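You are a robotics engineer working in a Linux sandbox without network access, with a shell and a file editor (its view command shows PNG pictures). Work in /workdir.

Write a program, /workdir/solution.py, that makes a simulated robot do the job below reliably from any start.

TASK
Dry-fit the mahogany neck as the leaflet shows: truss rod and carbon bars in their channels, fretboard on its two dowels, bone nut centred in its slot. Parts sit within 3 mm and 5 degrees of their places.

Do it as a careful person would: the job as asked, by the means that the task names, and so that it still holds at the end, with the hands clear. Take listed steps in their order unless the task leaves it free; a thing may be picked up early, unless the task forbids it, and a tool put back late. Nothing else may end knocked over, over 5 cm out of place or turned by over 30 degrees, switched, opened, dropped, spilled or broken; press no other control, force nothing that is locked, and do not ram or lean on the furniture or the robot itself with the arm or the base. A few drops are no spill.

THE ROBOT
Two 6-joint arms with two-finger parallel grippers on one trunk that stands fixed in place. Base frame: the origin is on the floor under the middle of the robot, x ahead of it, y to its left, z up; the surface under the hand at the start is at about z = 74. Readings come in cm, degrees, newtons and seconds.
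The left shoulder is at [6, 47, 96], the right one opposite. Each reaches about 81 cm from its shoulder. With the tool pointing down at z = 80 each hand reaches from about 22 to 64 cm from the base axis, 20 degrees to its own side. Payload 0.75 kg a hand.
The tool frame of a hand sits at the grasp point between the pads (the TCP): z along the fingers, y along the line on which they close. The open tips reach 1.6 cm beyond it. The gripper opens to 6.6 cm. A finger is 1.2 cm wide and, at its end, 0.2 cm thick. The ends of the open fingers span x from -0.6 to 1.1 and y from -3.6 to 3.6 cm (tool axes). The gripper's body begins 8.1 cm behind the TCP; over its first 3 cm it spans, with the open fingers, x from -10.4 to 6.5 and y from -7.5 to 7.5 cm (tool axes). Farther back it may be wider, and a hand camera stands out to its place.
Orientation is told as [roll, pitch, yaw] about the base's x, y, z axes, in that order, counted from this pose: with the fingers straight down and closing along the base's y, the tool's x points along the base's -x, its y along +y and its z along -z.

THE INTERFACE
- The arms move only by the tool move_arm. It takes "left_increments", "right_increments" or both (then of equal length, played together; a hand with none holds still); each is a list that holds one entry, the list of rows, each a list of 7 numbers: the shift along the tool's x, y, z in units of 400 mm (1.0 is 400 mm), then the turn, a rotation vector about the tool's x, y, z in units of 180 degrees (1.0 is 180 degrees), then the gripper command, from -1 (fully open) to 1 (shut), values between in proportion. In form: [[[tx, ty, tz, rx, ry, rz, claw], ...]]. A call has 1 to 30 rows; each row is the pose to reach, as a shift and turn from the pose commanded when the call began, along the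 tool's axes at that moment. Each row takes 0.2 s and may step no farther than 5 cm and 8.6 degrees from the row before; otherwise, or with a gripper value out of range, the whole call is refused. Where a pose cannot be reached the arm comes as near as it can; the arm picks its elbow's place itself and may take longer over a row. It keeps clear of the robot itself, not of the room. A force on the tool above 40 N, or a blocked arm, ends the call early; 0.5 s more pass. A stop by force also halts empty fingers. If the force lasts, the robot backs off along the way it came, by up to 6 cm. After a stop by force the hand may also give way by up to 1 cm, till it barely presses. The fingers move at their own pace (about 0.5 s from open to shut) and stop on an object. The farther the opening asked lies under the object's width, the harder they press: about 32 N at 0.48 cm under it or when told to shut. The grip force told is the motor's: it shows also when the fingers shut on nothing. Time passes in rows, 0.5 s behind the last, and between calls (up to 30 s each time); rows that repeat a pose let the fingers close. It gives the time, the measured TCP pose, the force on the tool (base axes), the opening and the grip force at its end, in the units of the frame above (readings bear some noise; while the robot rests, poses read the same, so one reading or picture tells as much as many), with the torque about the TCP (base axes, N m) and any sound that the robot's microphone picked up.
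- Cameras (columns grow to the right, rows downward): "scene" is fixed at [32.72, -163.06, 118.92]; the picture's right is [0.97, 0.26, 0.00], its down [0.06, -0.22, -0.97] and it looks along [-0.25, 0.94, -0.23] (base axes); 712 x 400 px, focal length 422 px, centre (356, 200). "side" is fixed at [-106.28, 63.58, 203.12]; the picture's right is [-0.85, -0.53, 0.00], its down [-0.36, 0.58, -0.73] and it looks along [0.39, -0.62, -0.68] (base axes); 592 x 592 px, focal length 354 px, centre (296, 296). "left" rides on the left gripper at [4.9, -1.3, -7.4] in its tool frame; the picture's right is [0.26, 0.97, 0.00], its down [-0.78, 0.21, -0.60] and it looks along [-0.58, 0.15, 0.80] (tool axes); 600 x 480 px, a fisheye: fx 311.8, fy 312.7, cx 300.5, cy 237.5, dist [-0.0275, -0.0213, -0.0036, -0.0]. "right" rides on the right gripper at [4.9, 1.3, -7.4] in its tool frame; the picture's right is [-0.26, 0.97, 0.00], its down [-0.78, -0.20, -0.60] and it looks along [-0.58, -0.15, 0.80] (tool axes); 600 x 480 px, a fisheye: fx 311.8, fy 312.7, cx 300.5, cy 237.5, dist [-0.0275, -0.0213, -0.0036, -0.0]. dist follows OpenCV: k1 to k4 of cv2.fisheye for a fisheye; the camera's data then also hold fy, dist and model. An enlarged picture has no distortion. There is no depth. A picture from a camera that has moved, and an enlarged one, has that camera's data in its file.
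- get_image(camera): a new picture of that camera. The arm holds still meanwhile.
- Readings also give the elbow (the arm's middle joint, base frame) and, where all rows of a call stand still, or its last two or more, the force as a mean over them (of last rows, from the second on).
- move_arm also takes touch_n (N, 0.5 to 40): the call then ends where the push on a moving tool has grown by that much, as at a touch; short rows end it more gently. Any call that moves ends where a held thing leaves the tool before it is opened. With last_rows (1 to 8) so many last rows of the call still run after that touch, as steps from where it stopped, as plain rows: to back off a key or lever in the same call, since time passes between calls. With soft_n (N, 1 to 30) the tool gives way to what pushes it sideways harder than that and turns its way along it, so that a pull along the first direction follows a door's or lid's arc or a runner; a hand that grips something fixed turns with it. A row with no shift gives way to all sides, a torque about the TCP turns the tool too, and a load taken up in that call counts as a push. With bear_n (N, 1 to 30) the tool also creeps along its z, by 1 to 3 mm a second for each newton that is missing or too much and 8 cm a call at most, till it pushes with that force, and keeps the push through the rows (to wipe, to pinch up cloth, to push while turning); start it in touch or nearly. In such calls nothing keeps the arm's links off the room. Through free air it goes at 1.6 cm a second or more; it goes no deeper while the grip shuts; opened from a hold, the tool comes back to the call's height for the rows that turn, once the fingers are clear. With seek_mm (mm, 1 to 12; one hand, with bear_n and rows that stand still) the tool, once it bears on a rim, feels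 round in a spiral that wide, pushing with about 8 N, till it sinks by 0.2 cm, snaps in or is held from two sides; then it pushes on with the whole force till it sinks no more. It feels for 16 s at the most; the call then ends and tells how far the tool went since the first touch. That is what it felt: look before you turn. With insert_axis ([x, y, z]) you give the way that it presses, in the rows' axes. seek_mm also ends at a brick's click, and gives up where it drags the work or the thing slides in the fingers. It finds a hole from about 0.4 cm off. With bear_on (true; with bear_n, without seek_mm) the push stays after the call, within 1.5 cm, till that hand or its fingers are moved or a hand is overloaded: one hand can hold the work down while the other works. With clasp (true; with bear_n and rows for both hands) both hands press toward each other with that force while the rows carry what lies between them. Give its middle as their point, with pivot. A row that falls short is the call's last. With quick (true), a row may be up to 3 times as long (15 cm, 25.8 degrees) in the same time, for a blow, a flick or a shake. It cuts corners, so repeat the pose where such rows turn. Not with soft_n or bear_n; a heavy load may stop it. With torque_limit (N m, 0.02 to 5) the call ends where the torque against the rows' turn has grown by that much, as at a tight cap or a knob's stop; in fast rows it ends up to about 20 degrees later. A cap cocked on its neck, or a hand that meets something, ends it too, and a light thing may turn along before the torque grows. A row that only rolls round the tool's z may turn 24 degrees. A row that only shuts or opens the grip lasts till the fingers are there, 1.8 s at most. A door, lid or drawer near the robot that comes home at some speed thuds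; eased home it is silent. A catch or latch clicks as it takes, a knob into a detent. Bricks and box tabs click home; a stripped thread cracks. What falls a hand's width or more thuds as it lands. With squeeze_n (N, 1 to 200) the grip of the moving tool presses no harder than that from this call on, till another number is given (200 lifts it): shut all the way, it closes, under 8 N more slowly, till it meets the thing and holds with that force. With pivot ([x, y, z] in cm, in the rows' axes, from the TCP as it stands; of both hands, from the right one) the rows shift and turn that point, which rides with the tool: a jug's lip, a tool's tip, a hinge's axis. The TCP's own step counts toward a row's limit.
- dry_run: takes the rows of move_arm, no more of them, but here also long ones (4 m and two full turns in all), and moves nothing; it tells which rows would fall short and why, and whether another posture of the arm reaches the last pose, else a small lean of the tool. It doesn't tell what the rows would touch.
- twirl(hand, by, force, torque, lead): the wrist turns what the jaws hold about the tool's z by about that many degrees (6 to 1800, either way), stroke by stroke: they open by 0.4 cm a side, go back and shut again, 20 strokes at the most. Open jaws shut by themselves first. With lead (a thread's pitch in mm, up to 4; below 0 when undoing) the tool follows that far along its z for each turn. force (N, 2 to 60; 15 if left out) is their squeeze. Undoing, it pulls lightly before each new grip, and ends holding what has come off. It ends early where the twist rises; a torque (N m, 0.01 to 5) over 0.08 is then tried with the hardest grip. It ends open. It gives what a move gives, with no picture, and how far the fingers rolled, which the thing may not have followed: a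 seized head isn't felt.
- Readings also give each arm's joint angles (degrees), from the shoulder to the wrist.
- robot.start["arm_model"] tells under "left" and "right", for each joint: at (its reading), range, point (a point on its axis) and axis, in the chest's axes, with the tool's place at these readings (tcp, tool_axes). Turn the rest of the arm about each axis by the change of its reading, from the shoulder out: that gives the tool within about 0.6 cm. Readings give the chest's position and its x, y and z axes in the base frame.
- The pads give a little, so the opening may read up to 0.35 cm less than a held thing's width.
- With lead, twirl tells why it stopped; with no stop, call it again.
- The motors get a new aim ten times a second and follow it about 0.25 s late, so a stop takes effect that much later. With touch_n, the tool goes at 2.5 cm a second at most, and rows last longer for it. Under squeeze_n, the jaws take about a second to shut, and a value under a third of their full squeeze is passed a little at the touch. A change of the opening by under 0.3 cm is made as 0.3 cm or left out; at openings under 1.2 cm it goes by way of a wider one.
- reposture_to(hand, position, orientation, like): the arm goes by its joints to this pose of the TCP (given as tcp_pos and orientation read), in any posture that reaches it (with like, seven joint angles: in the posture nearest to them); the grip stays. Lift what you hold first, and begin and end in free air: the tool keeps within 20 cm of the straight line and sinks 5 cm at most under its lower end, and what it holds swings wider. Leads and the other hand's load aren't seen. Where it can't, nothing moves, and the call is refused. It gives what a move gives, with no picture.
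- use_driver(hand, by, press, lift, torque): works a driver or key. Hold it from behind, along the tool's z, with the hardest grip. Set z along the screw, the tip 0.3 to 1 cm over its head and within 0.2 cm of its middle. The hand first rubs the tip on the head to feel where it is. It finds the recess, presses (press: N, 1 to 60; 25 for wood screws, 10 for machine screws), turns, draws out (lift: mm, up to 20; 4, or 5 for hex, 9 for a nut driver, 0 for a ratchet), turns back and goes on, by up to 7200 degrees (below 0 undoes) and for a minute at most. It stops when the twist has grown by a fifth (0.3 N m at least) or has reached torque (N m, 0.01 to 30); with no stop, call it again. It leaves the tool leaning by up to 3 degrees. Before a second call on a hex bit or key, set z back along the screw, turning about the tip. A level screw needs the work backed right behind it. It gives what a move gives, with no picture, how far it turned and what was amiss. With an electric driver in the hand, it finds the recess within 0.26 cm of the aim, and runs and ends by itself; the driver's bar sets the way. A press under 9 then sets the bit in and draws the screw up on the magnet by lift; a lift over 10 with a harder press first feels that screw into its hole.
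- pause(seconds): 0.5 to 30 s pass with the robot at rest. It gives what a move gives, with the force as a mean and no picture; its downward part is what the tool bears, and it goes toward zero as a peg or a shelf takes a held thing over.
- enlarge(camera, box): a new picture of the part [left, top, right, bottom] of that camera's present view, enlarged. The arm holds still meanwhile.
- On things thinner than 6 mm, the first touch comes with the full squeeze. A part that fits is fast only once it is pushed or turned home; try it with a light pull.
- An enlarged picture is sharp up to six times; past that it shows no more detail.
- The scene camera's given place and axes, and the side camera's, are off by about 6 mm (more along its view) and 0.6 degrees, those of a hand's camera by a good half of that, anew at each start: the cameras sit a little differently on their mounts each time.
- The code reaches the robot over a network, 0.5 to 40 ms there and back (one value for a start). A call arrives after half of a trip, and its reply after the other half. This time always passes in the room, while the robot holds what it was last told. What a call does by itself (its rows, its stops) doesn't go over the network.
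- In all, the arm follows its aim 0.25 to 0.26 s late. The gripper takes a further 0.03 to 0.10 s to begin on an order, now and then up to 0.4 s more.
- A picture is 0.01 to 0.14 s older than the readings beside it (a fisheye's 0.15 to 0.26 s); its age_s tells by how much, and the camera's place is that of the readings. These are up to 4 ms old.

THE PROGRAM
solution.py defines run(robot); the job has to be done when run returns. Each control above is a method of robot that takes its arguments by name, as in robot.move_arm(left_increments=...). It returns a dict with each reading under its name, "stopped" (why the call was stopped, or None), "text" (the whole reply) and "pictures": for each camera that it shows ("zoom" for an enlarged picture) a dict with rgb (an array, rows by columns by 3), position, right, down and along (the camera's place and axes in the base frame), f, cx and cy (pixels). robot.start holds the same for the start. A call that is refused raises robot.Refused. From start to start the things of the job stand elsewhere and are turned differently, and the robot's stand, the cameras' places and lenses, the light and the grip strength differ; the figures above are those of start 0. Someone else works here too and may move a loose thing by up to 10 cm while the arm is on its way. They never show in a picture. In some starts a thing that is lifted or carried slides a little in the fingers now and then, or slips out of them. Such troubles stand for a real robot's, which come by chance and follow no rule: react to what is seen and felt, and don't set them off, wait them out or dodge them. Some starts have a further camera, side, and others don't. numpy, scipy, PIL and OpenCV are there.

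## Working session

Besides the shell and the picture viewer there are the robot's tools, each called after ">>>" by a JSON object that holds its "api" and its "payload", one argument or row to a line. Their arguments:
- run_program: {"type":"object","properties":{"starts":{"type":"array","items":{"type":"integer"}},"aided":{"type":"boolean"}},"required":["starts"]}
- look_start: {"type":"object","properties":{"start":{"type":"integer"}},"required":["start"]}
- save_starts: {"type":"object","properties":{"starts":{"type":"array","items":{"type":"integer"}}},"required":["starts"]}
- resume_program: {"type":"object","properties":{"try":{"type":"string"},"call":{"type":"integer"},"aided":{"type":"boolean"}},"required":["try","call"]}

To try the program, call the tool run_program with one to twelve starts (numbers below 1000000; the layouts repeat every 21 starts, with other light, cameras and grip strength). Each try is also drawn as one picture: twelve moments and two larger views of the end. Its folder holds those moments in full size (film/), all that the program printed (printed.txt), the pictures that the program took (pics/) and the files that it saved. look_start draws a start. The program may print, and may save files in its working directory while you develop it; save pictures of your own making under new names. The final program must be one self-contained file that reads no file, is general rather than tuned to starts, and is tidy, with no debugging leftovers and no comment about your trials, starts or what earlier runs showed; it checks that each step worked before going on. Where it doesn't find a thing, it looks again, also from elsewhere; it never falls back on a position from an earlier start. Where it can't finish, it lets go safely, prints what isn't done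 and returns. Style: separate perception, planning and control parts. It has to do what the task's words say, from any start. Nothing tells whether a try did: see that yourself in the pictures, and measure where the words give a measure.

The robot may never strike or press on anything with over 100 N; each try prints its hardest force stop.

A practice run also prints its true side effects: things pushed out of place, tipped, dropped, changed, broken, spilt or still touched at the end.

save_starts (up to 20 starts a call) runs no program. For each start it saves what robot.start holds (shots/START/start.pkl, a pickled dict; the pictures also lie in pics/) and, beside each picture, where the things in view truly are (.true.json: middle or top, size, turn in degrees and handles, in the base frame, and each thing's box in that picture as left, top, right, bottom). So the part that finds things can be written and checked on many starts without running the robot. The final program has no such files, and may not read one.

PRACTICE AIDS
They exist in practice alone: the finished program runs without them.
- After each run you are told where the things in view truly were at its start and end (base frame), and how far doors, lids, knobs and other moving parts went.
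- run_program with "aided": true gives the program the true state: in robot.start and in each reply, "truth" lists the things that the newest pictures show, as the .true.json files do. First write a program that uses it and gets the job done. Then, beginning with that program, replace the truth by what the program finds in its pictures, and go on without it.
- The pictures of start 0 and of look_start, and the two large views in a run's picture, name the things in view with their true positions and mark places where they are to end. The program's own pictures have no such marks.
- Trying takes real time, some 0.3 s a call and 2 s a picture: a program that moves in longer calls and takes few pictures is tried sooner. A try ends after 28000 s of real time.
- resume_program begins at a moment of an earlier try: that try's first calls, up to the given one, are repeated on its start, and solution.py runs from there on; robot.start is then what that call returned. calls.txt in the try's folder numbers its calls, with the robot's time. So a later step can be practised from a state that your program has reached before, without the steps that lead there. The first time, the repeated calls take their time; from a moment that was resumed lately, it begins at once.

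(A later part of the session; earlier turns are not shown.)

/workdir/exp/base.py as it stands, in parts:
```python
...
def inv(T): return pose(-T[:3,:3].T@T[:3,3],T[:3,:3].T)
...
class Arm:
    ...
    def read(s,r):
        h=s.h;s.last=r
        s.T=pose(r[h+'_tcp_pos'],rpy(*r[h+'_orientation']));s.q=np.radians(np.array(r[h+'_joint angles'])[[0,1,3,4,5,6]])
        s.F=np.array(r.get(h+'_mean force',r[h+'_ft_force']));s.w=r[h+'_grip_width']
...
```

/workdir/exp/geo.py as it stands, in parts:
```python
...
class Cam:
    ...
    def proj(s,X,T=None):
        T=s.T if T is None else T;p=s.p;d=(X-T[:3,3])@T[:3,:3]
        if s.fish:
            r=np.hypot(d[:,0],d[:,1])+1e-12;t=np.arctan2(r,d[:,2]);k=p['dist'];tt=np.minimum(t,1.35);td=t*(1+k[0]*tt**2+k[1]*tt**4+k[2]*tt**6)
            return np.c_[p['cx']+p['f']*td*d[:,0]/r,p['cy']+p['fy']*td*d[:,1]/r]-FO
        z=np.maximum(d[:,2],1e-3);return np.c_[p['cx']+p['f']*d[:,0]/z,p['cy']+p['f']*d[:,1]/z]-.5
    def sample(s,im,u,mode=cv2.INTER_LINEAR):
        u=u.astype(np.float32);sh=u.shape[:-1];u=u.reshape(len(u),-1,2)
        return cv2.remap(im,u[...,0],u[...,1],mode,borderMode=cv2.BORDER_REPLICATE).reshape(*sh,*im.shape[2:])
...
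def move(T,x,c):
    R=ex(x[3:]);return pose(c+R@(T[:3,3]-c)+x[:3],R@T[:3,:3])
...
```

View /workdir/start0/pics/000_side.png

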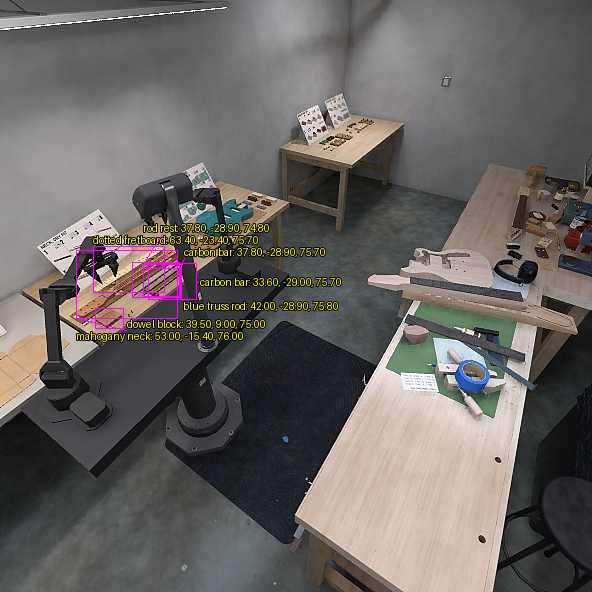

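View /workdir/start0/pics/000_left.png

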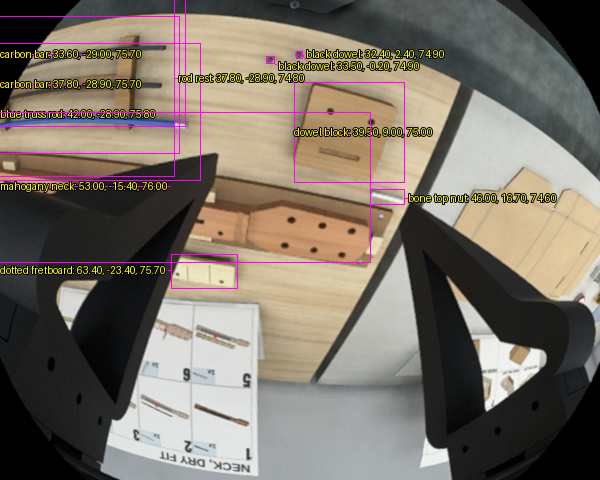

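```bash
cd /workdir; cat > exp/lay.py <<'E'
import json,glob,numpy as np
def truth(s):
    T={}
    for f in glob.glob(f'/workdir/shots/{s}/pics/*.true.json'):
        for t in json.load(open(f))['things']:T[(t['name'],tuple(t['centre']))]=t
    return list(T.values())
if __name__=='__main__':
  for s in range(21):
    T=truth(s);o=f'{s:2d} '
    for n,k in(('mahogany neck','N'),('blue truss rod','rod'),('carbon bar','bar'),('dotted fretboard','FB'),('black dowel','dw'),('bone top nut','nut'),('dowel block','blk')):
        for t in T:
            if t['name']==n:
                c=t['centre'];o+=f"{k}({c[0]:.0f},{c[1]:.0f}"+(f",y{t['yaw']:.0f}" if k in('rod','FB','nut') else '')+(f",t{t['tilt']}" if t['tilt'] else '')+') '
    print(o)
E
python3 exp/lay.py; cat mont.py; ls runs/009_start13/pics | head -50
```

```text
 0 N(53,-15) rod(42,-29,y-89) bar(34,-29) bar(38,-29) FB(63,-23,y-89) dw(34,-0) dw(32,2) nut(46,17,y89) blk(40,9) 
 1 N(53,5) rod(44,-5,y-94) bar(36,-4) bar(40,-4) FB(65,6,y-92) dw(31,27) dw(30,6) nut(60,16,y-104) blk(40,29) 
 2 N(58,-15) rod(48,-20,y-83) bar(40,-22) bar(44,-21) FB(68,-24,y-90) dw(50,11) dw(46,6) nut(42,-19,y109) blk(41,12) 
 3 N(48,-20) rod(38,-27,y-83) bar(29,-28) bar(34,-27) FB(60,-31,y-87) dw(54,-2) dw(41,2) nut(29,13,y49) blk(34,4) 
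 4 N(58,-10) rod(48,-21,y-93) bar(39,-21) bar(43,-21) FB(73,-20,y-85) dw(36,2) dw(44,4) nut(36,18,y97) blk(44,14) 
 5 N(58,-15) rod(50,-22,y-93) bar(42,-21) bar(46,-21) FB(70,-22,y-90) dw(37,18) dw(53,6) nut(48,-11,y-96,t26) blk(44,9) 
 6 N(53,5) rod(42,-3,y-91) bar(33,-3) bar(37,-3) FB(64,-2,y-91) dw(45,20) dw(33,19) nut(62,11,y-54) blk(40,29) 
 7 N(63,-15) rod(54,-22,y-86) bar(46,-22) bar(50,-22) FB(75,-29,y-86) dw(48,2) dw(48,-22) nut(47,17,y24) blk(50,9) 
 8 N(53,-15) rod(41,-20,y-89) bar(33,-20) bar(37,-20) FB(66,-17,y-92) dw(59,-4) dw(45,1) nut(32,17,y-66) blk(37,11) 
 9 N(53,-15) rod(42,-25,y-85) bar(34,-26) bar(38,-25) FB(65,-16,y-91) dw(32,14) dw(34,11) nut(37,-5,y-81) blk(40,9) 
10 N(48,-15) rod(37,-22,y-94) bar(29,-22) bar(33,-22) FB(60,-20,y-91) dw(36,16) dw(42,-8) nut(29,5,y103) blk(34,9) 
11 N(48,-20) rod(41,-27,y-90) bar(32,-27) bar(36,-27) FB(60,-32,y-90) dw(36,14) dw(38,0) nut(27,-10,y-92) blk(33,0) 
12 N(48,-15) rod(38,-22,y-94) bar(30,-22) bar(34,-22) FB(59,-24,y-93) dw(38,3) dw(36,-17) nut(28,-19,y-154) blk(34,9) 
13 N(43,-5) rod(34,-13,y-90) bar(25,-13) bar(29,-13) FB(55,-11,y-90) dw(34,11) dw(36,-6) nut(50,-5,y116) blk(30,19) 
14 N(48,-15) rod(36,-23,y-89) bar(28,-23) bar(32,-23) FB(61,-26,y-82) dw(35,17) dw(29,2) nut(27,-13,y79,t27) blk(34,9) 
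15 N(53,-20) rod(43,-26,y-89) bar(35,-27) bar(39,-26) FB(66,-32,y-83) dw(44,10) dw(30,-4) nut(36,-24,y-63) blk(40,4) 
16 N(58,-20) rod(48,-33,y-90) bar(40,-33) bar(44,-33) FB(68,-19,y-89) dw(36,-2) dw(36,1) nut(50,4,y99) blk(44,4) 
17 N(58,-15) rod(48,-24,y-92) bar(40,-23) bar(44,-23) FB(69,-19,y-87) dw(49,19) nut(38,-1,y-157) blk(44,9) 
18 N(53,-15) rod(44,-20,y-87) bar(36,-21) bar(40,-20) FB(64,-29,y-90) dw(45,12) dw(30,8) nut(61,-13,y82,t28) blk(40,9) 
19 N(53,-10) rod(44,-26,y-85) bar(36,-26) bar(40,-26) FB(65,-17,y-94) dw(45,-15) dw(31,-9) nut(35,8,y16) blk(42,8) 
20 N(48,-20) rod(40,-26,y-90) bar(31,-26) bar(36,-26) FB(62,-23,y-90) dw(40,11) dw(26,6) nut(35,14,y170) blk(34,4) 
import sys,cv2,numpy as np
# usage: mont.py out cols height files...
out,cols,h=sys.argv[1],int(sys.argv[2]),int(sys.argv[3])
ims=[]
for f in sys.argv[4:]:
    rot=f.endswith('@'); f=f.rstrip('@')
    im=cv2.imread(f)
    if rot: im=im[::-1,::-1].copy()
    s=h/im.shape[0]; im=cv2.resize(im,None,fx=s,fy=s,interpolation=cv2.INTER_AREA if s<1 else cv2.INTER_CUBIC)
    cv2.putText(im,f.split('/')[-1][:-4],(4,16),0,.55,(0,0,0),3);cv2.putText(im,f.split('/')[-1][:-4],(4,16),0,.55,(0,255,255),1)
    ims.append(im)
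w=max(i.shape[1] for i in ims); h=max(i.shape[0] for i in ims)
ims=[cv2.copyMakeBorder(i,0,h-i.shape[0],0,w-i.shape[1],0) for i in ims]
while len(ims)%cols: ims.append(ims[0]*0)
cv2.imwrite(out,np.vstack([np.hstack(ims[k:k+cols]) for k in range(0,len(ims),cols)]))
000_left.json
000_left.png
000_right.json
000_right.png
000_scene.json
000_scene.png
000_side.json
000_side.png
003_right.json
003_right.png
004_zoom.json
004_zoom.png
005_zoom.json
005_zoom.png
008_right.json
008_right.png
009_zoom.json
009_zoom.png
010_zoom.json
010_zoom.png
012_right.json
012_right.png
013_zoom.json
013_zoom.png
014_zoom.json
014_zoom.png
016_right.json
016_right.png
017_zoom.json
017_zoom.png
018_zoom.json
018_zoom.png
021_right.json
021_right.png
022_zoom.json
022_zoom.png
024_right.json
024_right.png
025_zoom.json
025_zoom.png
030_left.json
030_left.png
031_zoom.json
031_zoom.png
032_zoom.json
032_zoom.png
034_left.json
034_left.png
035_zoom.json
035_zoom.png
```

```bash
cd /workdir; P=runs/009_start13/pics; python3 mont.py v/a.png 3 440 $P/003_right.png $P/004_zoom.png $P/005_zoom.png $P/016_right.png $P/022_zoom.png $P/025_zoom.png $P/021_right.png $P/024_right.png $P/030_left.png
```

```text
(no output)
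```

View /workdir/v/a.png

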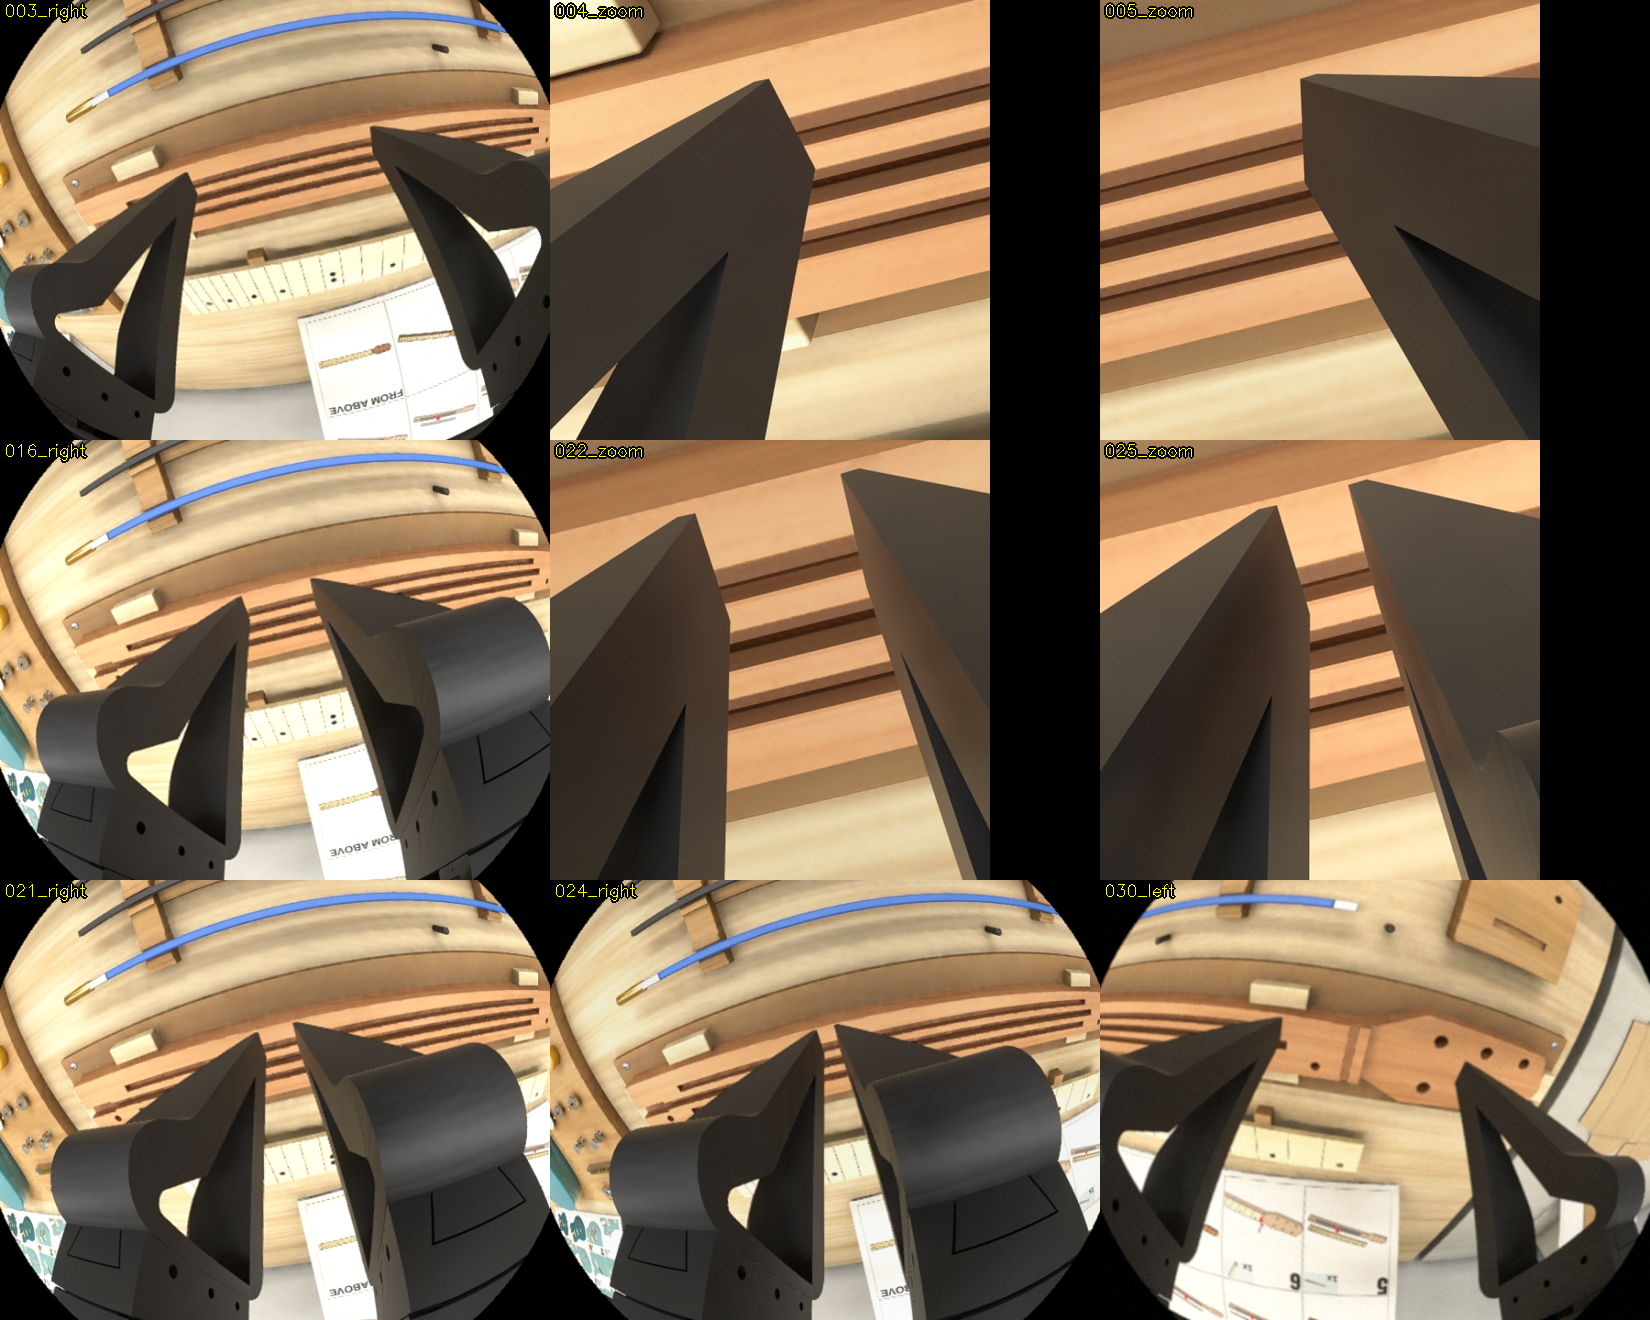

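```bash
cd /workdir; cat > exp/fing.py <<'E'
for f in ('base','vis','geo'):exec(open(f'exp/{f}.py').read())
from scipy.optimize import least_squares
L=pickle.load(open('runs/009_start13/log.pkl','rb'))
Z=[e for e in L if e['k']=='pic' and 'side' in e]
for e in Z:
    c=Cam(e['p']);e['c']=c;e['M']=inv(e['T'])@c.T
print(Z[0]['M'],Z[-1]['M'])
def corners(e):
    im=e['p']['rgb'].astype(np.float32);g=cv2.GaussianBlur(im.max(2),(0,0),1)
    m=(g<105).astype(np.uint8);m=cv2.morphologyEx(m,cv2.MORPH_OPEN,np.ones((3,3),np.uint8))
    return m
ims=[]
P0=dict(xa=.6,xb=-.6,th=.2,ox=.49,oy=.33,bx=-.09,by=.11,dw=0.)
def fe(P,w,s):
    h=w/2+P['dw'];A=np.array([P['xa'],s*h,1.6]);B=np.array([P['xb'],s*h,1.6]);C=np.array([P['xa'],s*(h+P['th']),1.6])
    segs=[(A,B,10,'tip'),(A,C,4,'end'),(C,C+1.2*np.array([P['ox'],s*P['oy'],-1]),10,'out'),(B,B+1.5*np.array([P['bx'],s*P['by'],-1]),10,'back')]
    X=[];T=[];N=[]
    for a,b,n,nm in segs:
        t=np.linspace(.15,.9,n)[:,None];X.append(a+(b-a)*t);T.append(np.tile((b-a)/np.linalg.norm(b-a),(n,1)));N+=[nm]*n
    return np.vstack(X),np.vstack(T),np.array(N),np.array([0.2,s*(h+.25),.7])
def meas(e,P,M,rng):
    c=e['c'];out=[]
    for s in([e['side']] if e['side'] else[-1,1]):
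        X,T,N,ctr=fe(P,e['w'],s);u=c.proj(X,M);t=c.proj(X+.01*T,M)-u;t/=np.linalg.norm(t,axis=1)[:,None];n=np.c_[-t[:,1],t[:,0]]
        n*=np.sign(((u-c.proj(ctr[None],M))*n).sum(1))[:,None]
        o=np.arange(-rng-4,rng+4.01,.5);pr=c.sample(e['p']['rgb'][...,0].astype(np.float32),u[:,None]+o[None,:,None]*n[:,None])
        d=gaussian_filter1d(pr,2,axis=1,order=1);sc=d*(pr<200)*np.exp(-.5*(o/rng)**2);k=sc.argmax(1).clip(3,len(o)-4);i=np.arange(len(k))
        for _ in range(2):k=(k+np.sign(d[i,k+1]-d[i,k-1]).astype(int)*(np.maximum(d[i,k+1],d[i,k-1])>d[i,k])).clip(1,len(o)-2)
        y0,y1,y2=d[i,k-1],d[i,k],d[i,k+1];off=o[k]+.5*np.clip(.5*(y0-y2)/np.minimum(y0-2*y1+y2,-1e-9),-1,1)
        ok=(y1>5)&(u>5).all(1)&(u<595).all(1)
        if e['w']<3 and s*M[1,3]>0:ok&=(N!='back')
        out.append((s,ok,u+off[:,None]*n,n))
    return out
free=['xb','th','ox','oy','bx','by','dw']
x=np.r_[np.zeros(12),[P0[k] for k in free]]
M0={h:[e['M'] for e in Z if e['cam']==h][0] for h in('right','left')}
def un(x):
    return {h:move(M0[h],x[6*i:6*i+6],M0[h][:3,3]) for i,h in enumerate(M0)},{**P0,**dict(zip(free,x[12:]))}
for rng in(70,50,30,20,10,5,3,3):
    M,P=un(x);ms=[meas(e,P,M[e['cam']],rng) for e in Z]
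    def res(x,nm=False):
        M,P=un(x);r=[];N=[]
        for e,m in zip(Z,ms):
            for s,ok,u,n in m:
                X,_,Nn,_=fe(P,e['w'],s);r.append(((e['c'].proj(X,M[e['cam']])-u)*n).sum(1)[ok]);N+=[f"{e['cam'][0]}{e['w']:.1f}{s:+d}"+k for k in Nn[ok]]
        if nm:return np.concatenate(r),np.array(N)
        return np.r_[np.concatenate(r),x[:12]*np.tile([1,1,1,20,20,20],2),(x[12:]-[P0[k] for k in free])*(rng*10 if rng>10 else 1)]
    x=least_squares(res,x,loss='cauchy',f_scale=max(.4,rng/4)).x;print(rng,np.median(abs(res(x))))
M,P=un(x);print(P);print(x[:12].reshape(2,6)*[1,1,1,57.3,57.3,57.3])
r,N=res(x,True);print(' '.join(f'{k}:{np.median(r[N==k]):.1f}' for k in dict.fromkeys(N)))
for e in Z:
    im=np.ascontiguousarray(e['p']['rgb'][...,::-1])
    for s in([e['side']] if e['side'] else[-1,1]):
        for u in e['c'].proj(fe(P,e['w'],s)[0],M[e['cam']]):cv2.circle(im,tuple(np.round(u).astype(int)),3,(0,255,0),-1)
    ims.append(cv2.resize(im,(300,300)))
cv2.imwrite('v/a.png',np.vstack([np.hstack(ims[k:k+5]) for k in range(0,20,5)]))
pickle.dump((M,P),open('exp/fing.pkl','wb'))
E
python3 exp/fing.py
```

```text
[[-0.254 -0.777 -0.576  4.85 ]
 [ 0.967 -0.204 -0.152  1.217]
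 [ 0.001 -0.596  0.803 -7.45 ]
 [ 0.     0.     0.     1.   ]] [[ 0.257 -0.776 -0.576  4.849]
 [ 0.967  0.206  0.154 -1.281]
 [-0.001 -0.596  0.803 -7.355]
 [ 0.     0.     0.     1.   ]]
70 5.197707697973392
50 1.625653498300202
30 0.6452219128163188
20 0.5629078400229806
10 0.5432723764023042
5 0.5294009609915247
3 0.48944039221032726
3 0.48898775969279407
{'xa': 0.6, 'xb': np.float64(-0.40578354848899567), 'th': np.float64(0.16190878850246523), 'ox': np.float64(0.1834872145172116), 'oy': np.float64(0.46081536031579967), 'bx': np.float64(-0.33016723699145495), 'by': np.float64(0.08325666763744198), 'dw': np.float64(-0.006336767971999736)}
[[-0.667 -0.291  0.087 -0.371 -0.035  0.419]
 [-0.441  0.137  0.162 -0.12   0.215  0.011]]
r6.6-1tip:0.8 r6.6-1end:-0.3 r6.6-1out:-1.0 r6.6-1back:0.7 r6.6+1tip:1.0 r6.6+1end:0.1 r6.6+1out:-0.1 r6.6+1back:-0.0 r5.2-1tip:-0.5 r5.2-1end:0.0 r5.2-1out:-0.2 r5.2-1back:-0.5 r5.2+1tip:0.2 r5.2+1end:-0.1 r5.2+1out:0.1 r5.2+1back:-0.5 r3.8-1tip:-0.7 r3.8-1end:0.4 r3.8-1out:0.2 r3.8-1back:-0.4 r3.8+1tip:-0.6 r3.8+1end:-0.5 r3.8+1out:-0.1 r3.8+1back:-0.7 r2.4-1tip:0.6 r2.4-1end:0.7 r2.4-1out:0.2 r2.4-1back:1.3 r2.4+1tip:0.7 r2.4+1end:-0.7 r2.4+1out:-0.7 r1.2-1tip:-1.2 r1.2-1end:0.7 r1.2-1out:1.0 r1.2-1back:0.1 r1.2+1tip:-1.6 r1.2+1end:-1.3 r1.2+1out:0.2 r0.6-1tip:0.3 r0.6-1end:0.8 r0.6-1out:0.7 r0.6-1back:1.9 r0.6+1tip:0.0 r0.6+1end:-1.3 r0.6+1out:-0.6 l6.6-1tip:0.9 l6.6-1end:0.1 l6.6-1out:-0.1 l6.6-1back:0.1 l6.6+1tip:0.2 l6.6+1end:-0.3 l6.6+1out:-0.7 l6.6+1back:0.3 l5.2-1tip:-0.1 l5.2-1end:-0.3 l5.2-1out:-0.1 l5.2-1back:-0.2 l5.2+1tip:-0.3 l5.2+1end:-0.0 l5.2+1out:-0.2 l5.2+1back:-0.1 l3.8-1tip:-0.9 l3.8-1end:-0.4 l3.8-1out:0.2 l3.8-1back:-0.6 l3.8+1tip:-1.0 l3.8+1end:0.2 l3.8+1out:0.3 l3.8+1back:-0.3 l2.4-1tip:1.0 l2.4-1end:-0.7 l2.4-1out:-0.9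 l2.4+1tip:0.6 l2.4+1end:0.5 l2.4+1out:0.3 l2.4+1back:1.5 l1.2-1tip:-1.5 l1.2-1end:-1.2 l1.2-1out:0.3 l1.2+1tip:-1.2 l1.2+1end:0.8 l1.2+1out:1.2 l1.2+1back:0.1 l0.6-1tip:0.3 l0.6-1end:-1.2 l0.6-1out:-0.5 l0.6+1tip:0.3 l0.6+1end:0.9 l0.6+1out:0.8 l0.6+1back:1.7
```

View /workdir/v/a.png

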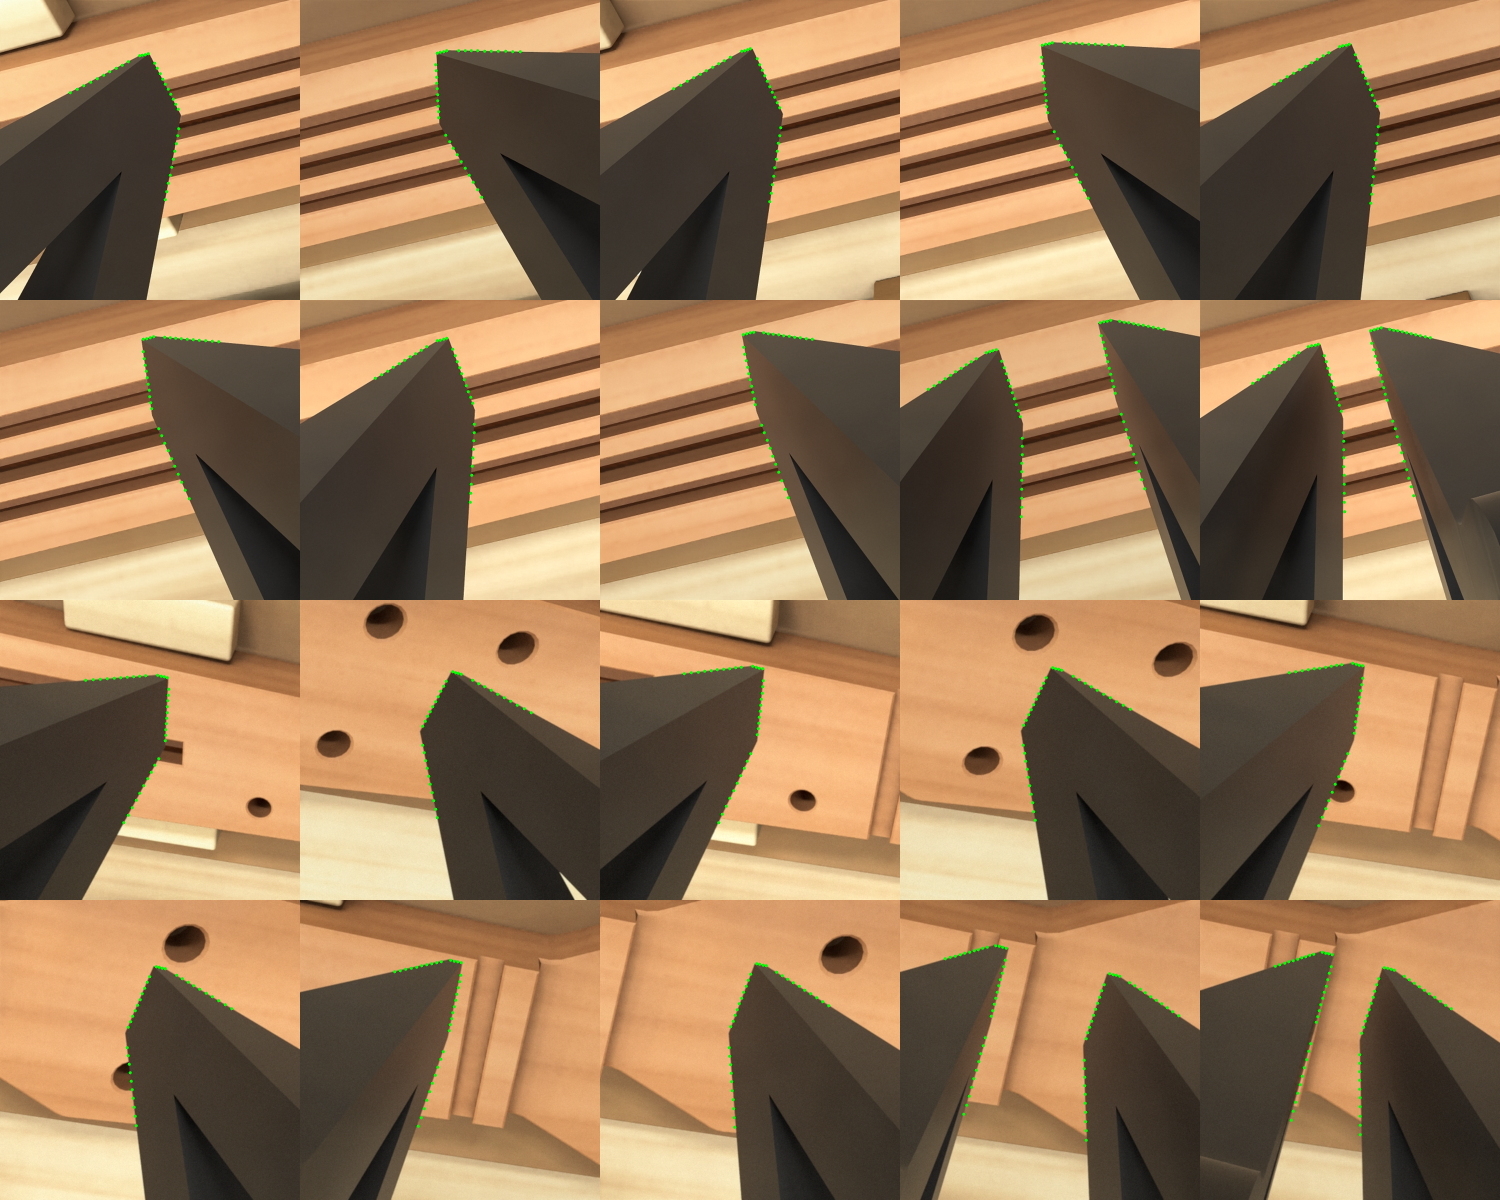

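```bash
cd /workdir; cat exp/e2.py | tail -14; cat > /tmp/a.py <<'E'
for f in ('base','vis','geo'):exec(open(f'exp/{f}.py').read())
L=pickle.load(open('runs/005_start3/log.pkl','rb'))
ims=[e['p']['rgb'][...,::-1] for e in L if e['k']=='pic' and e['tag']=='grip']
print(len(ims),[(e['cam'],e['box']) for e in L if e['k']=='pic' and e['tag']=='grip'])
ims=[cv2.resize(i,(400,400)) for i in ims]
while len(ims)%4:ims.append(ims[0]*0)
cv2.imwrite('v/a.png',np.vstack([np.hstack(ims[k:k+4]) for k in range(0,len(ims),4)]))
E
python3 /tmp/a.py
```

```text
            P=[rng.uniform(32,56),rng.uniform(-48,-5) if h=='right' else rng.uniform(-12,15),rng.uniform(84,98)]
            T=tilted(P,rng.uniform(-30,100)*-s,rng.uniform(0,35),h)
            if reach(T,h)>59.5:continue
            q=a.kin.ik(T,a.qc)
            if abs(q[3])>1.5 or abs(q[5])>2.6 or q[4]<.3:continue
            n+=1;jgo(a,T,hold=3);pic(robot,h,tag='cal')
        jgo(a,tilted([30,40*s,100],0,0,h))
    # outside views of the right gripper
    jgo(L,tilted([36,12,92],-80,35,'left',-90))
    for yaw,g in ((0,-1),(90,-1),(90,1),(0,1)):
        jgo(R,tilted([40,-14,88],yaw,0,'right'),g,hold=3)
        p=pic(robot,'left',tag='grip');zoom(robot,'left',p,[40,-14,93],110,'grip');zoom(robot,'left',p,[40,-14,88],45,'grip')
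        zoom(robot,'scene',robot.start['pictures']['scene'],[40,-14,97],55,'grip')
    save()
16 [('left', None), ('left', [np.float64(139.37495744245393), np.float64(202.83601190527088), np.float64(359.37495744245393), np.float64(422.8360119052709)]), ('left', [np.float64(216.79498170152004), np.float64(225.86032882183287), np.float64(306.79498170152004), np.float64(315.86032882183287)]), ('scene', [np.float64(119.84904946715656), np.float64(118.27685128538403), np.float64(229.84904946715656), np.float64(228.27685128538403)]), ('left', None), ('left', [np.float64(139.45411208371826), np.float64(202.3402090350595), np.float64(359.45411208371826), np.float64(422.3402090350595)]), ('left', [np.float64(216.85921317981928), np.float64(225.29871750101017), np.float64(306.8592131798193), np.float64(315.2987175010102)]), ('scene', [np.float64(119.84904946715656), np.float64(118.27685128538403), np.float64(229.84904946715656), np.float64(228.27685128538403)]), ('left', None), ('left', [np.float64(139.50832605651485), np.float64(202.33820037477278), np.float64(359.5083260565149), np.float64(422.3382003747728)]), ('left', [np.float64(216.90994425575985), np.float64(225.2484745597822), np.float64(306.90994425575985), np.float64(315.2484745597822)]), ('scene', [np.float64(119.84904946715656), np.float64(118.27685128538403), np.float64(229.84904946715656), np.float64(228.27685128538403)]), ('left', None), ('left', [np.float64(139.66713645708427), np.float64(202.07989997060253), np.float64(359.66713645708427), np.float64(422.0798999706025)]), ('left', [np.float64(217.05654213954523), np.float64(224.95250773796067), np.float64(307.05654213954523), np.float64(314.9525077379607)]), ('scene', [np.float64(119.84904946715656), np.float64(118.27685128538403), np.float64(229.84904946715656),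 np.float64(228.27685128538403)])]
```

View /workdir/v/a.png

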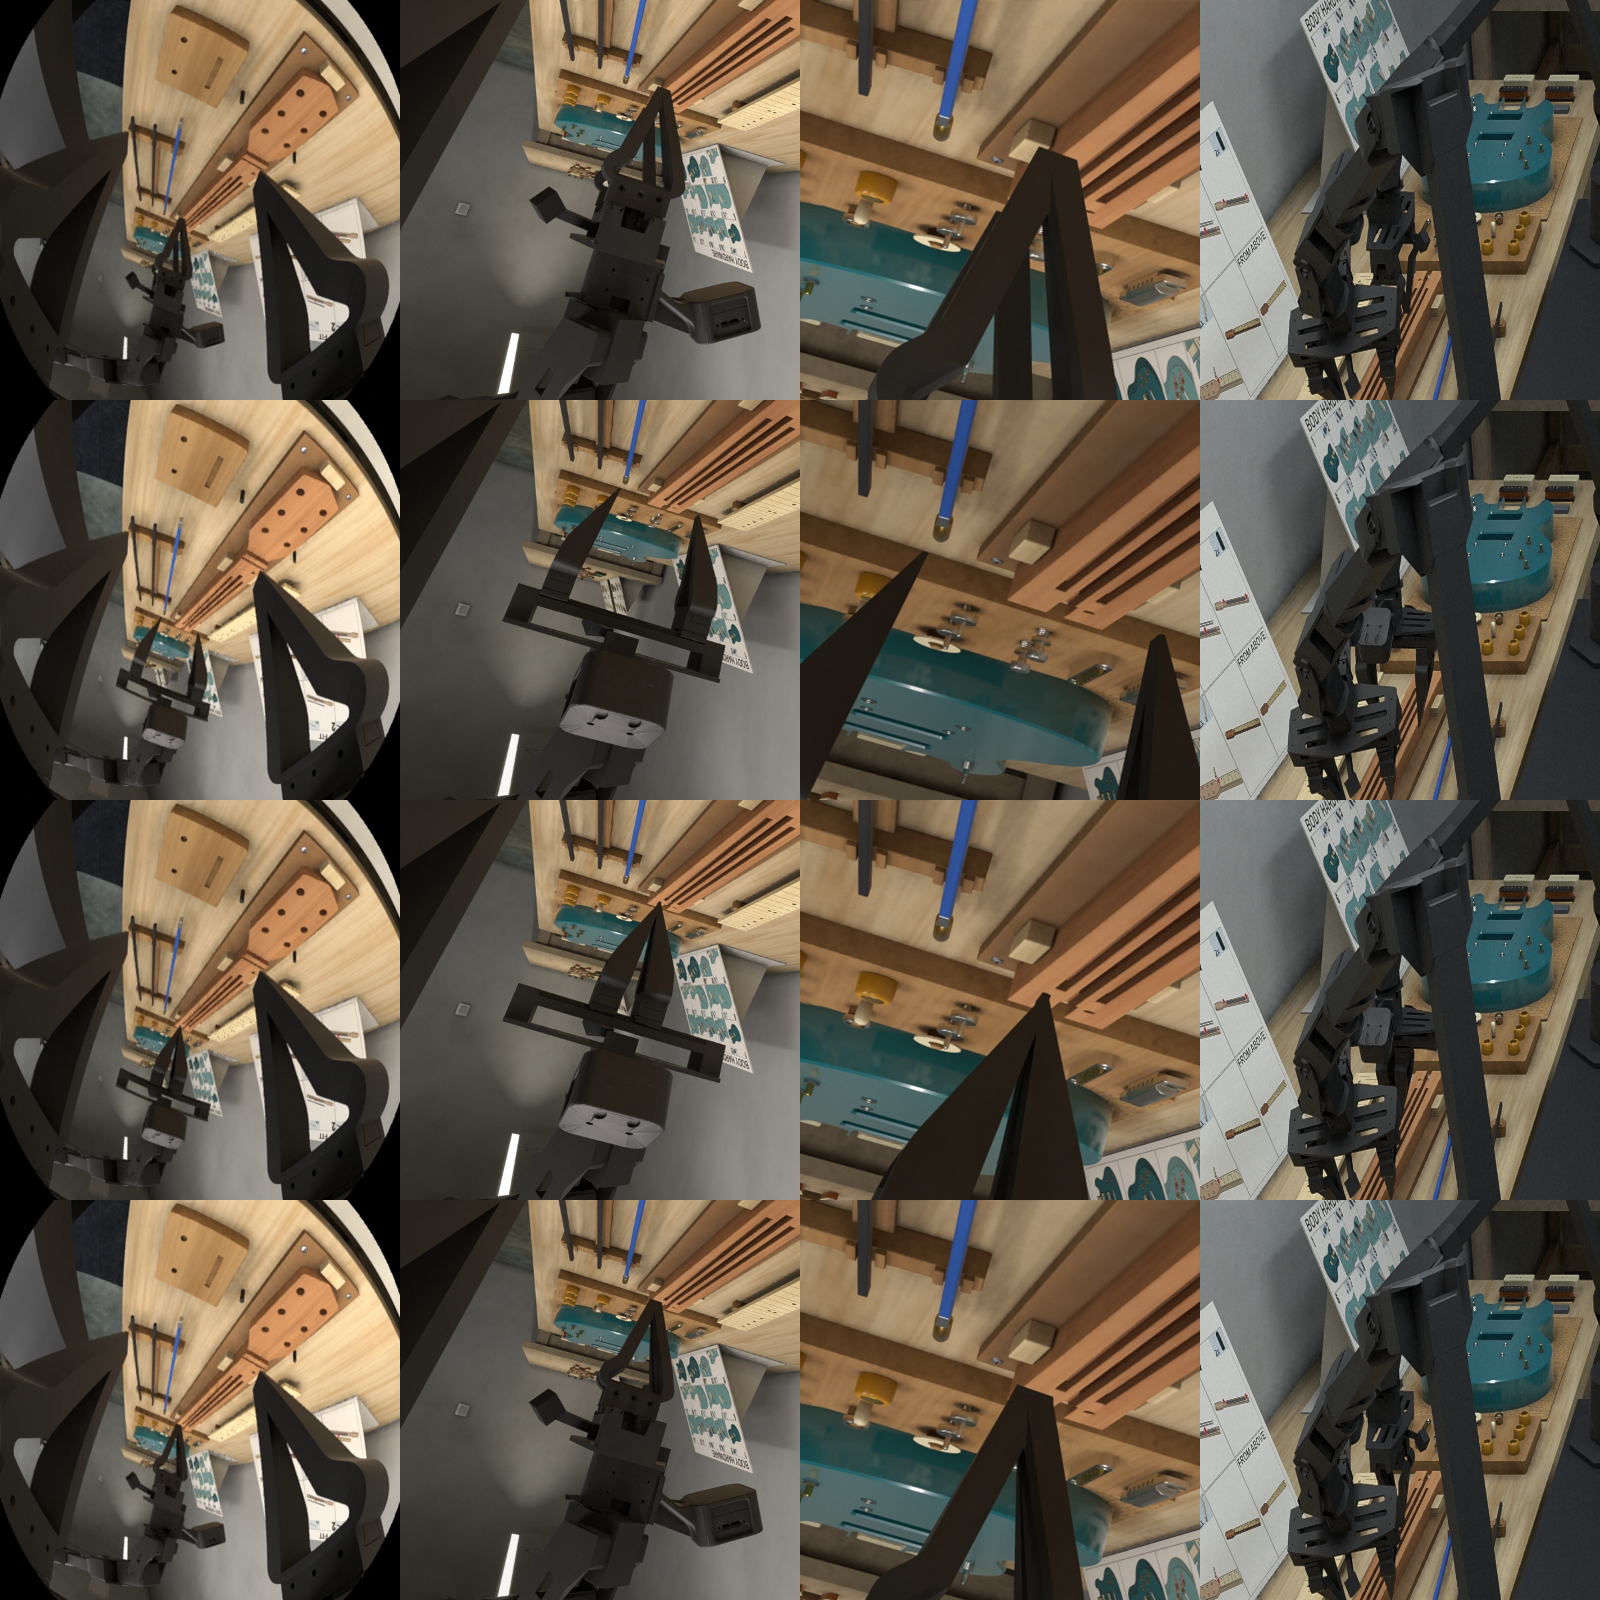

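```bash
cd /workdir
ls runs/008_start13 runs/007_start3; cat runs/008_start13/out.txt runs/008_start13/printed.txt 2>/dev/null| head -70; cat runs/009_start13/pics/004_zoom.json; cat runs/009_start13/pics/003_right.json; python3 -c "
import pickle;s=pickle.load(open('shots/0/start.pkl','rb'));print(s.keys());print(s['arm_model']['right']);print({k:v for k,v in s['pictures']['right'].items() if k!='rgb'})"
```

```text
runs/007_start3:
calls.txt
film
film.png
pics
printed.txt
solution.py

runs/008_start13:
calls.txt
film
film.png
out.txt
pics
printed.txt
solution.py
lag [ 0.106  0.092  0.747  0.096 -0.447  0.329] [ 0.764 -1.163 -0.669  0.192 -0.012 -0.109]
lag [-0.151 -1.217 -0.205 -0.614 -0.447 -0.138] [ 0.057  1.713  0.977 -0.02   0.068  0.043]
lag [ 0.158  0.151  0.49  -0.262  0.076  0.109] [ 0.07  -0.87  -1.003  0.078 -0.389  0.016]
lag [-0.187 -1.467  0.2   -0.452 -0.607  0.039] [ 0.24   1.573  0.356  0.139 -0.338  0.07 ]
bias [-0.018 -0.61   0.308 -0.308 -0.356  0.085] fric [0.151 0.732 0.311 0.225 0.171 0.134]
still [ 0.005 -0.    -0.019  0.003 -0.001  0.003]
still [-0.    -0.011 -0.001  0.     0.007  0.001]
still [-0.009 -0.059  0.055 -0.021 -0.022  0.001]
pulse 1 0.20 [-0.01  0.05  0.04  0.18  0.09 -0.01] [-0.01  0.    0.02  0.08 -0.02  0.07]
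pulse 1 0.35 [-0.01  0.01  0.02  0.21 -0.   -0.01] [0.02 0.06 0.02 0.11 0.22 0.18]
pulse 1 0.50 [ 0.06  0.    0.31  0.25  0.12 -0.01] [ 0.1   0.06 -0.13 -0.02  0.37  0.31]
pulse 1 0.65 [ 0.18 -0.    0.48 -0.06  0.05  0.07] [ 0.12  0.25  0.18 -0.08  0.02  0.2 ]
pulse 1 0.80 [ 0.21  0.3   0.25 -0.13  0.02  0.14] [0.24 0.38 0.12 0.5  0.13 0.15]
pulse 1 0.95 [0.34 0.23 0.45 0.32 0.2  0.09] [0.28 0.47 0.31 0.51 0.2  0.15]
pulse 1 1.10 [ 0.44  0.52  0.27 -0.15  0.23  0.4 ] [0.44 0.68 0.17 0.1  0.11 0.18]
pulse 1 1.25 [ 0.52  0.4   0.53 -0.11  0.32  0.52] [ 0.44  0.84 -0.34 -0.    0.32  0.48]
pulse 1 1.40 [ 0.5   0.44  0.56 -0.14 -0.01  0.51] [ 0.33  1.   -0.19  0.19  0.69  0.31]
pulse 2 0.20 [-0.    0.13  0.12 -0.07  0.26  0.1 ] [0.05 0.17 0.08 0.12 0.17 0.13]
pulse 2 0.35 [ 0.04  0.12  0.35 -0.1  -0.01  0.11] [ 0.19  0.42 -0.05  0.14  0.37  0.38]
pulse 2 0.50 [ 0.29  0.44  0.23 -0.1   0.02  0.07] [0.29 0.64 0.17 0.12 0.08 0.3 ]
pulse 2 0.65 [ 0.48  0.44  0.64 -0.09 -0.04  0.24] [0.28 0.76 0.06 0.14 0.54 0.1 ]
pulse 2 0.80 [ 0.51  0.48  0.43 -0.09  0.23  0.32] [0.42 0.93 0.12 0.13 0.37 0.45]
pulse 2 0.95 [ 0.49  0.61  0.61 -0.06  0.02  0.23] [0.34 0.9  0.16 0.07 0.47 0.38]
pulse 2 1.10 [ 0.43  0.74  0.49 -0.04 -0.02  0.19] [0.42 1.08 0.01 0.07 0.49 0.47]
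pulse 2 1.25 [ 0.42  0.39  0.99 -0.04 -0.21  0.28] [0.29 0.91 0.25 0.08 0.15 0.5 ]
pulse 2 1.40 [ 0.46  0.74  0.42 -0.08  0.13  0.42] [0.31 0.9  0.19 0.11 0.36 0.45]
step 0.10 [0.   0.1  0.03 0.31 0.1  0.01] [ 0.03 -0.01  0.14  0.1   0.13  0.08]
step 0.20 [0.02 0.05 0.34 0.33 0.03 0.05] [ 0.06  0.31 -0.01  0.15  0.44  0.16]
step 0.30 [0.03 0.06 0.46 0.32 0.24 0.04] [ 0.16  0.6  -0.02  0.24  0.78  0.32]
step 0.40 [0.25 0.41 0.27 0.42 0.49 0.11] [ 0.33  0.59 -0.05  0.23  0.65  0.41]
step 0.50 [0.38 0.23 0.71 0.48 0.37 0.14] [0.14 0.74 0.13 0.87 0.72 0.41]
step 0.60 [0.37 0.49 0.46 0.56 0.69 0.2 ] [0.3  0.86 0.14 0.85 0.93 0.48]
step 0.70 [0.63 0.41 0.91 0.56 0.53 0.8 ] [0.54 0.75 0.7  0.9  0.57 0.56]
step 0.80 [0.58 0.5  1.03 0.71 0.68 0.68] [0.76 1.05 0.23 0.88 1.22 1.03]
step 0.90 [0.7  0.87 0.8  0.86 0.92 0.83] [0.87 0.99 0.81 0.89 0.89 1.09]
step 1.00 [1.01 0.77 0.97 0.8  0.98 1.09] [0.73 1.09 0.89 1.19 0.88 0.92]
step 1.10 [1.13 1.   1.07 0.94 1.12 1.29] [0.92 1.42 0.55 1.21 1.39 1.07]
dither [ 0.16 -0.01  0.36 -0.23 -0.14 -0.01] [-0.184 -0.002 -0.18 ]
dither [ 0.03 -0.24  0.27  0.05 -0.13 -0.09] [-0.085 -0.002  0.062]
dither [-0.02  0.02  0.22 -0.21 -0.36 -0.08] [ 0.018 -0.083 -0.117]
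dither [ 0.09 -0.04  0.37 -0.1  -0.45 -0.11] [-0.076  0.008 -0.134]
dither [-0.01 -0.17  0.24 -0.01 -0.27  0.1 ] [-0.011 -0.027  0.035]
dither [ 0.16  0.02  0.31 -0.16 -0.14  0.02] [-0.17   0.013 -0.169]
dither [ 0.04 -0.23  0.19  0.16 -0.27 -0.27] [-0.016  0.072  0.105]
dither [ 0.03 -0.18  0.12 -0.06 -0.25 -0.07] [0.034 0.021 0.098]
dither [ 0.07 -0.3   0.24 -0.11  0.01 -0.08] [-0.1   -0.013  0.12 ]
dither [ 0.06 -0.13  0.24  0.07 -0.49 -0.02] [0.014 0.068 0.01 ]
dither [ 0.1  -0.04  0.17 -0.25 -0.19  0.12] [-0.039 -0.007 -0.049]
dither [ 0.02 -0.17  0.13  0.05 -0.15 -0.35] [-0.01   0.027  0.081]
{"position": [33.5, -18.76, 93.85], "right": [0.2561, 0.9666, 0.0042], "down": [0.7723, -0.2073, 0.6005], "along": [0.5813, -0.1506, -0.7996], "f": 1482.3, "cx": 776.0, "cy": 354.4, "age_s": 0.189}{"position": [33.5, -18.76, 93.85], "right": [0.2561, 0.9666, 0.0042], "down": [0.7723, -0.2073, 0.6005], "along": [0.5813, -0.1506, -0.7996], "f": 311.8, "cx": 300.5, "cy": 237.5, "fy": 312.7, "dist": [-0.0275, -0.0213, -0.0036, -0.0], "model": "fisheye", "age_s": 0.193}dict_keys(['stopped', 'text', 't', 'left_tcp_pos', 'left_orientation', 'left_ft_force', 'left_torque', 'left_grip_width', 'left_grasp_force', 'left_joint angles', 'left_elbow', 'right_tcp_pos', 'right_orientation', 'right_ft_force', 'right_torque', 'right_grip_width', 'right_grasp_force', 'right_joint angles', 'right_elbow', 'chest position', 'chest axes', 'pictures', 'arm_model'])
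{'at': [18.57, 1.74, 0.0, 88.98, 0.07, 90.45, 18.38], 'range': [[-175.0, 175.0], [-104.0, 70.0], [0.0, 0.0], [2.0, 178.0], [-175.0, 175.0], [-105.0, 126.0], [-175.0, 175.0]], 'point': [[6.0, -47.0, -4.8], [6.0, -47.0, 0.0], [6.0, -47.0, 0.0], [12.51, -44.81, 29.8], [31.46, -38.45, 29.55], [40.94, -35.26, 29.43], [40.74, -35.32, 18.95]], 'axis': [[0.0, 0.0, 1.0], [-0.3184, 0.9479, 0.0], [0.0, 0.0, 0.0], [-0.3184, 0.9479, 0.0], [0.9479, 0.3184, -0.0126], [-0.3184, 0.9479, 0.0012], [-0.0198, -0.0054, -0.9998]], 'slides': [False, False, False, False, False, False, False], 'tcp': [40.56, -35.37, 9.46], 'tool_axes': [[-0.9998, -0.0025, 0.019], [-0.0026, 1.0, -0.0053], [-0.019, -0.0054, -0.9998]]}
{'position': array([ 35.81, -34.11, 112.99]), 'right': array([ 0.2536,  0.9673, -0.0108]), 'down': array([ 0.7877, -0.2   ,  0.5827]), 'along': array([ 0.5615, -0.1562, -0.8126]), 'f': 311.8, 'cx': 300.5, 'cy': 237.5, 'fy': 312.7, 'dist': array([-0.0275, -0.0213, -0.0036, -0.    ]), 'model': 'fisheye', 'age_s': 0.214}
```

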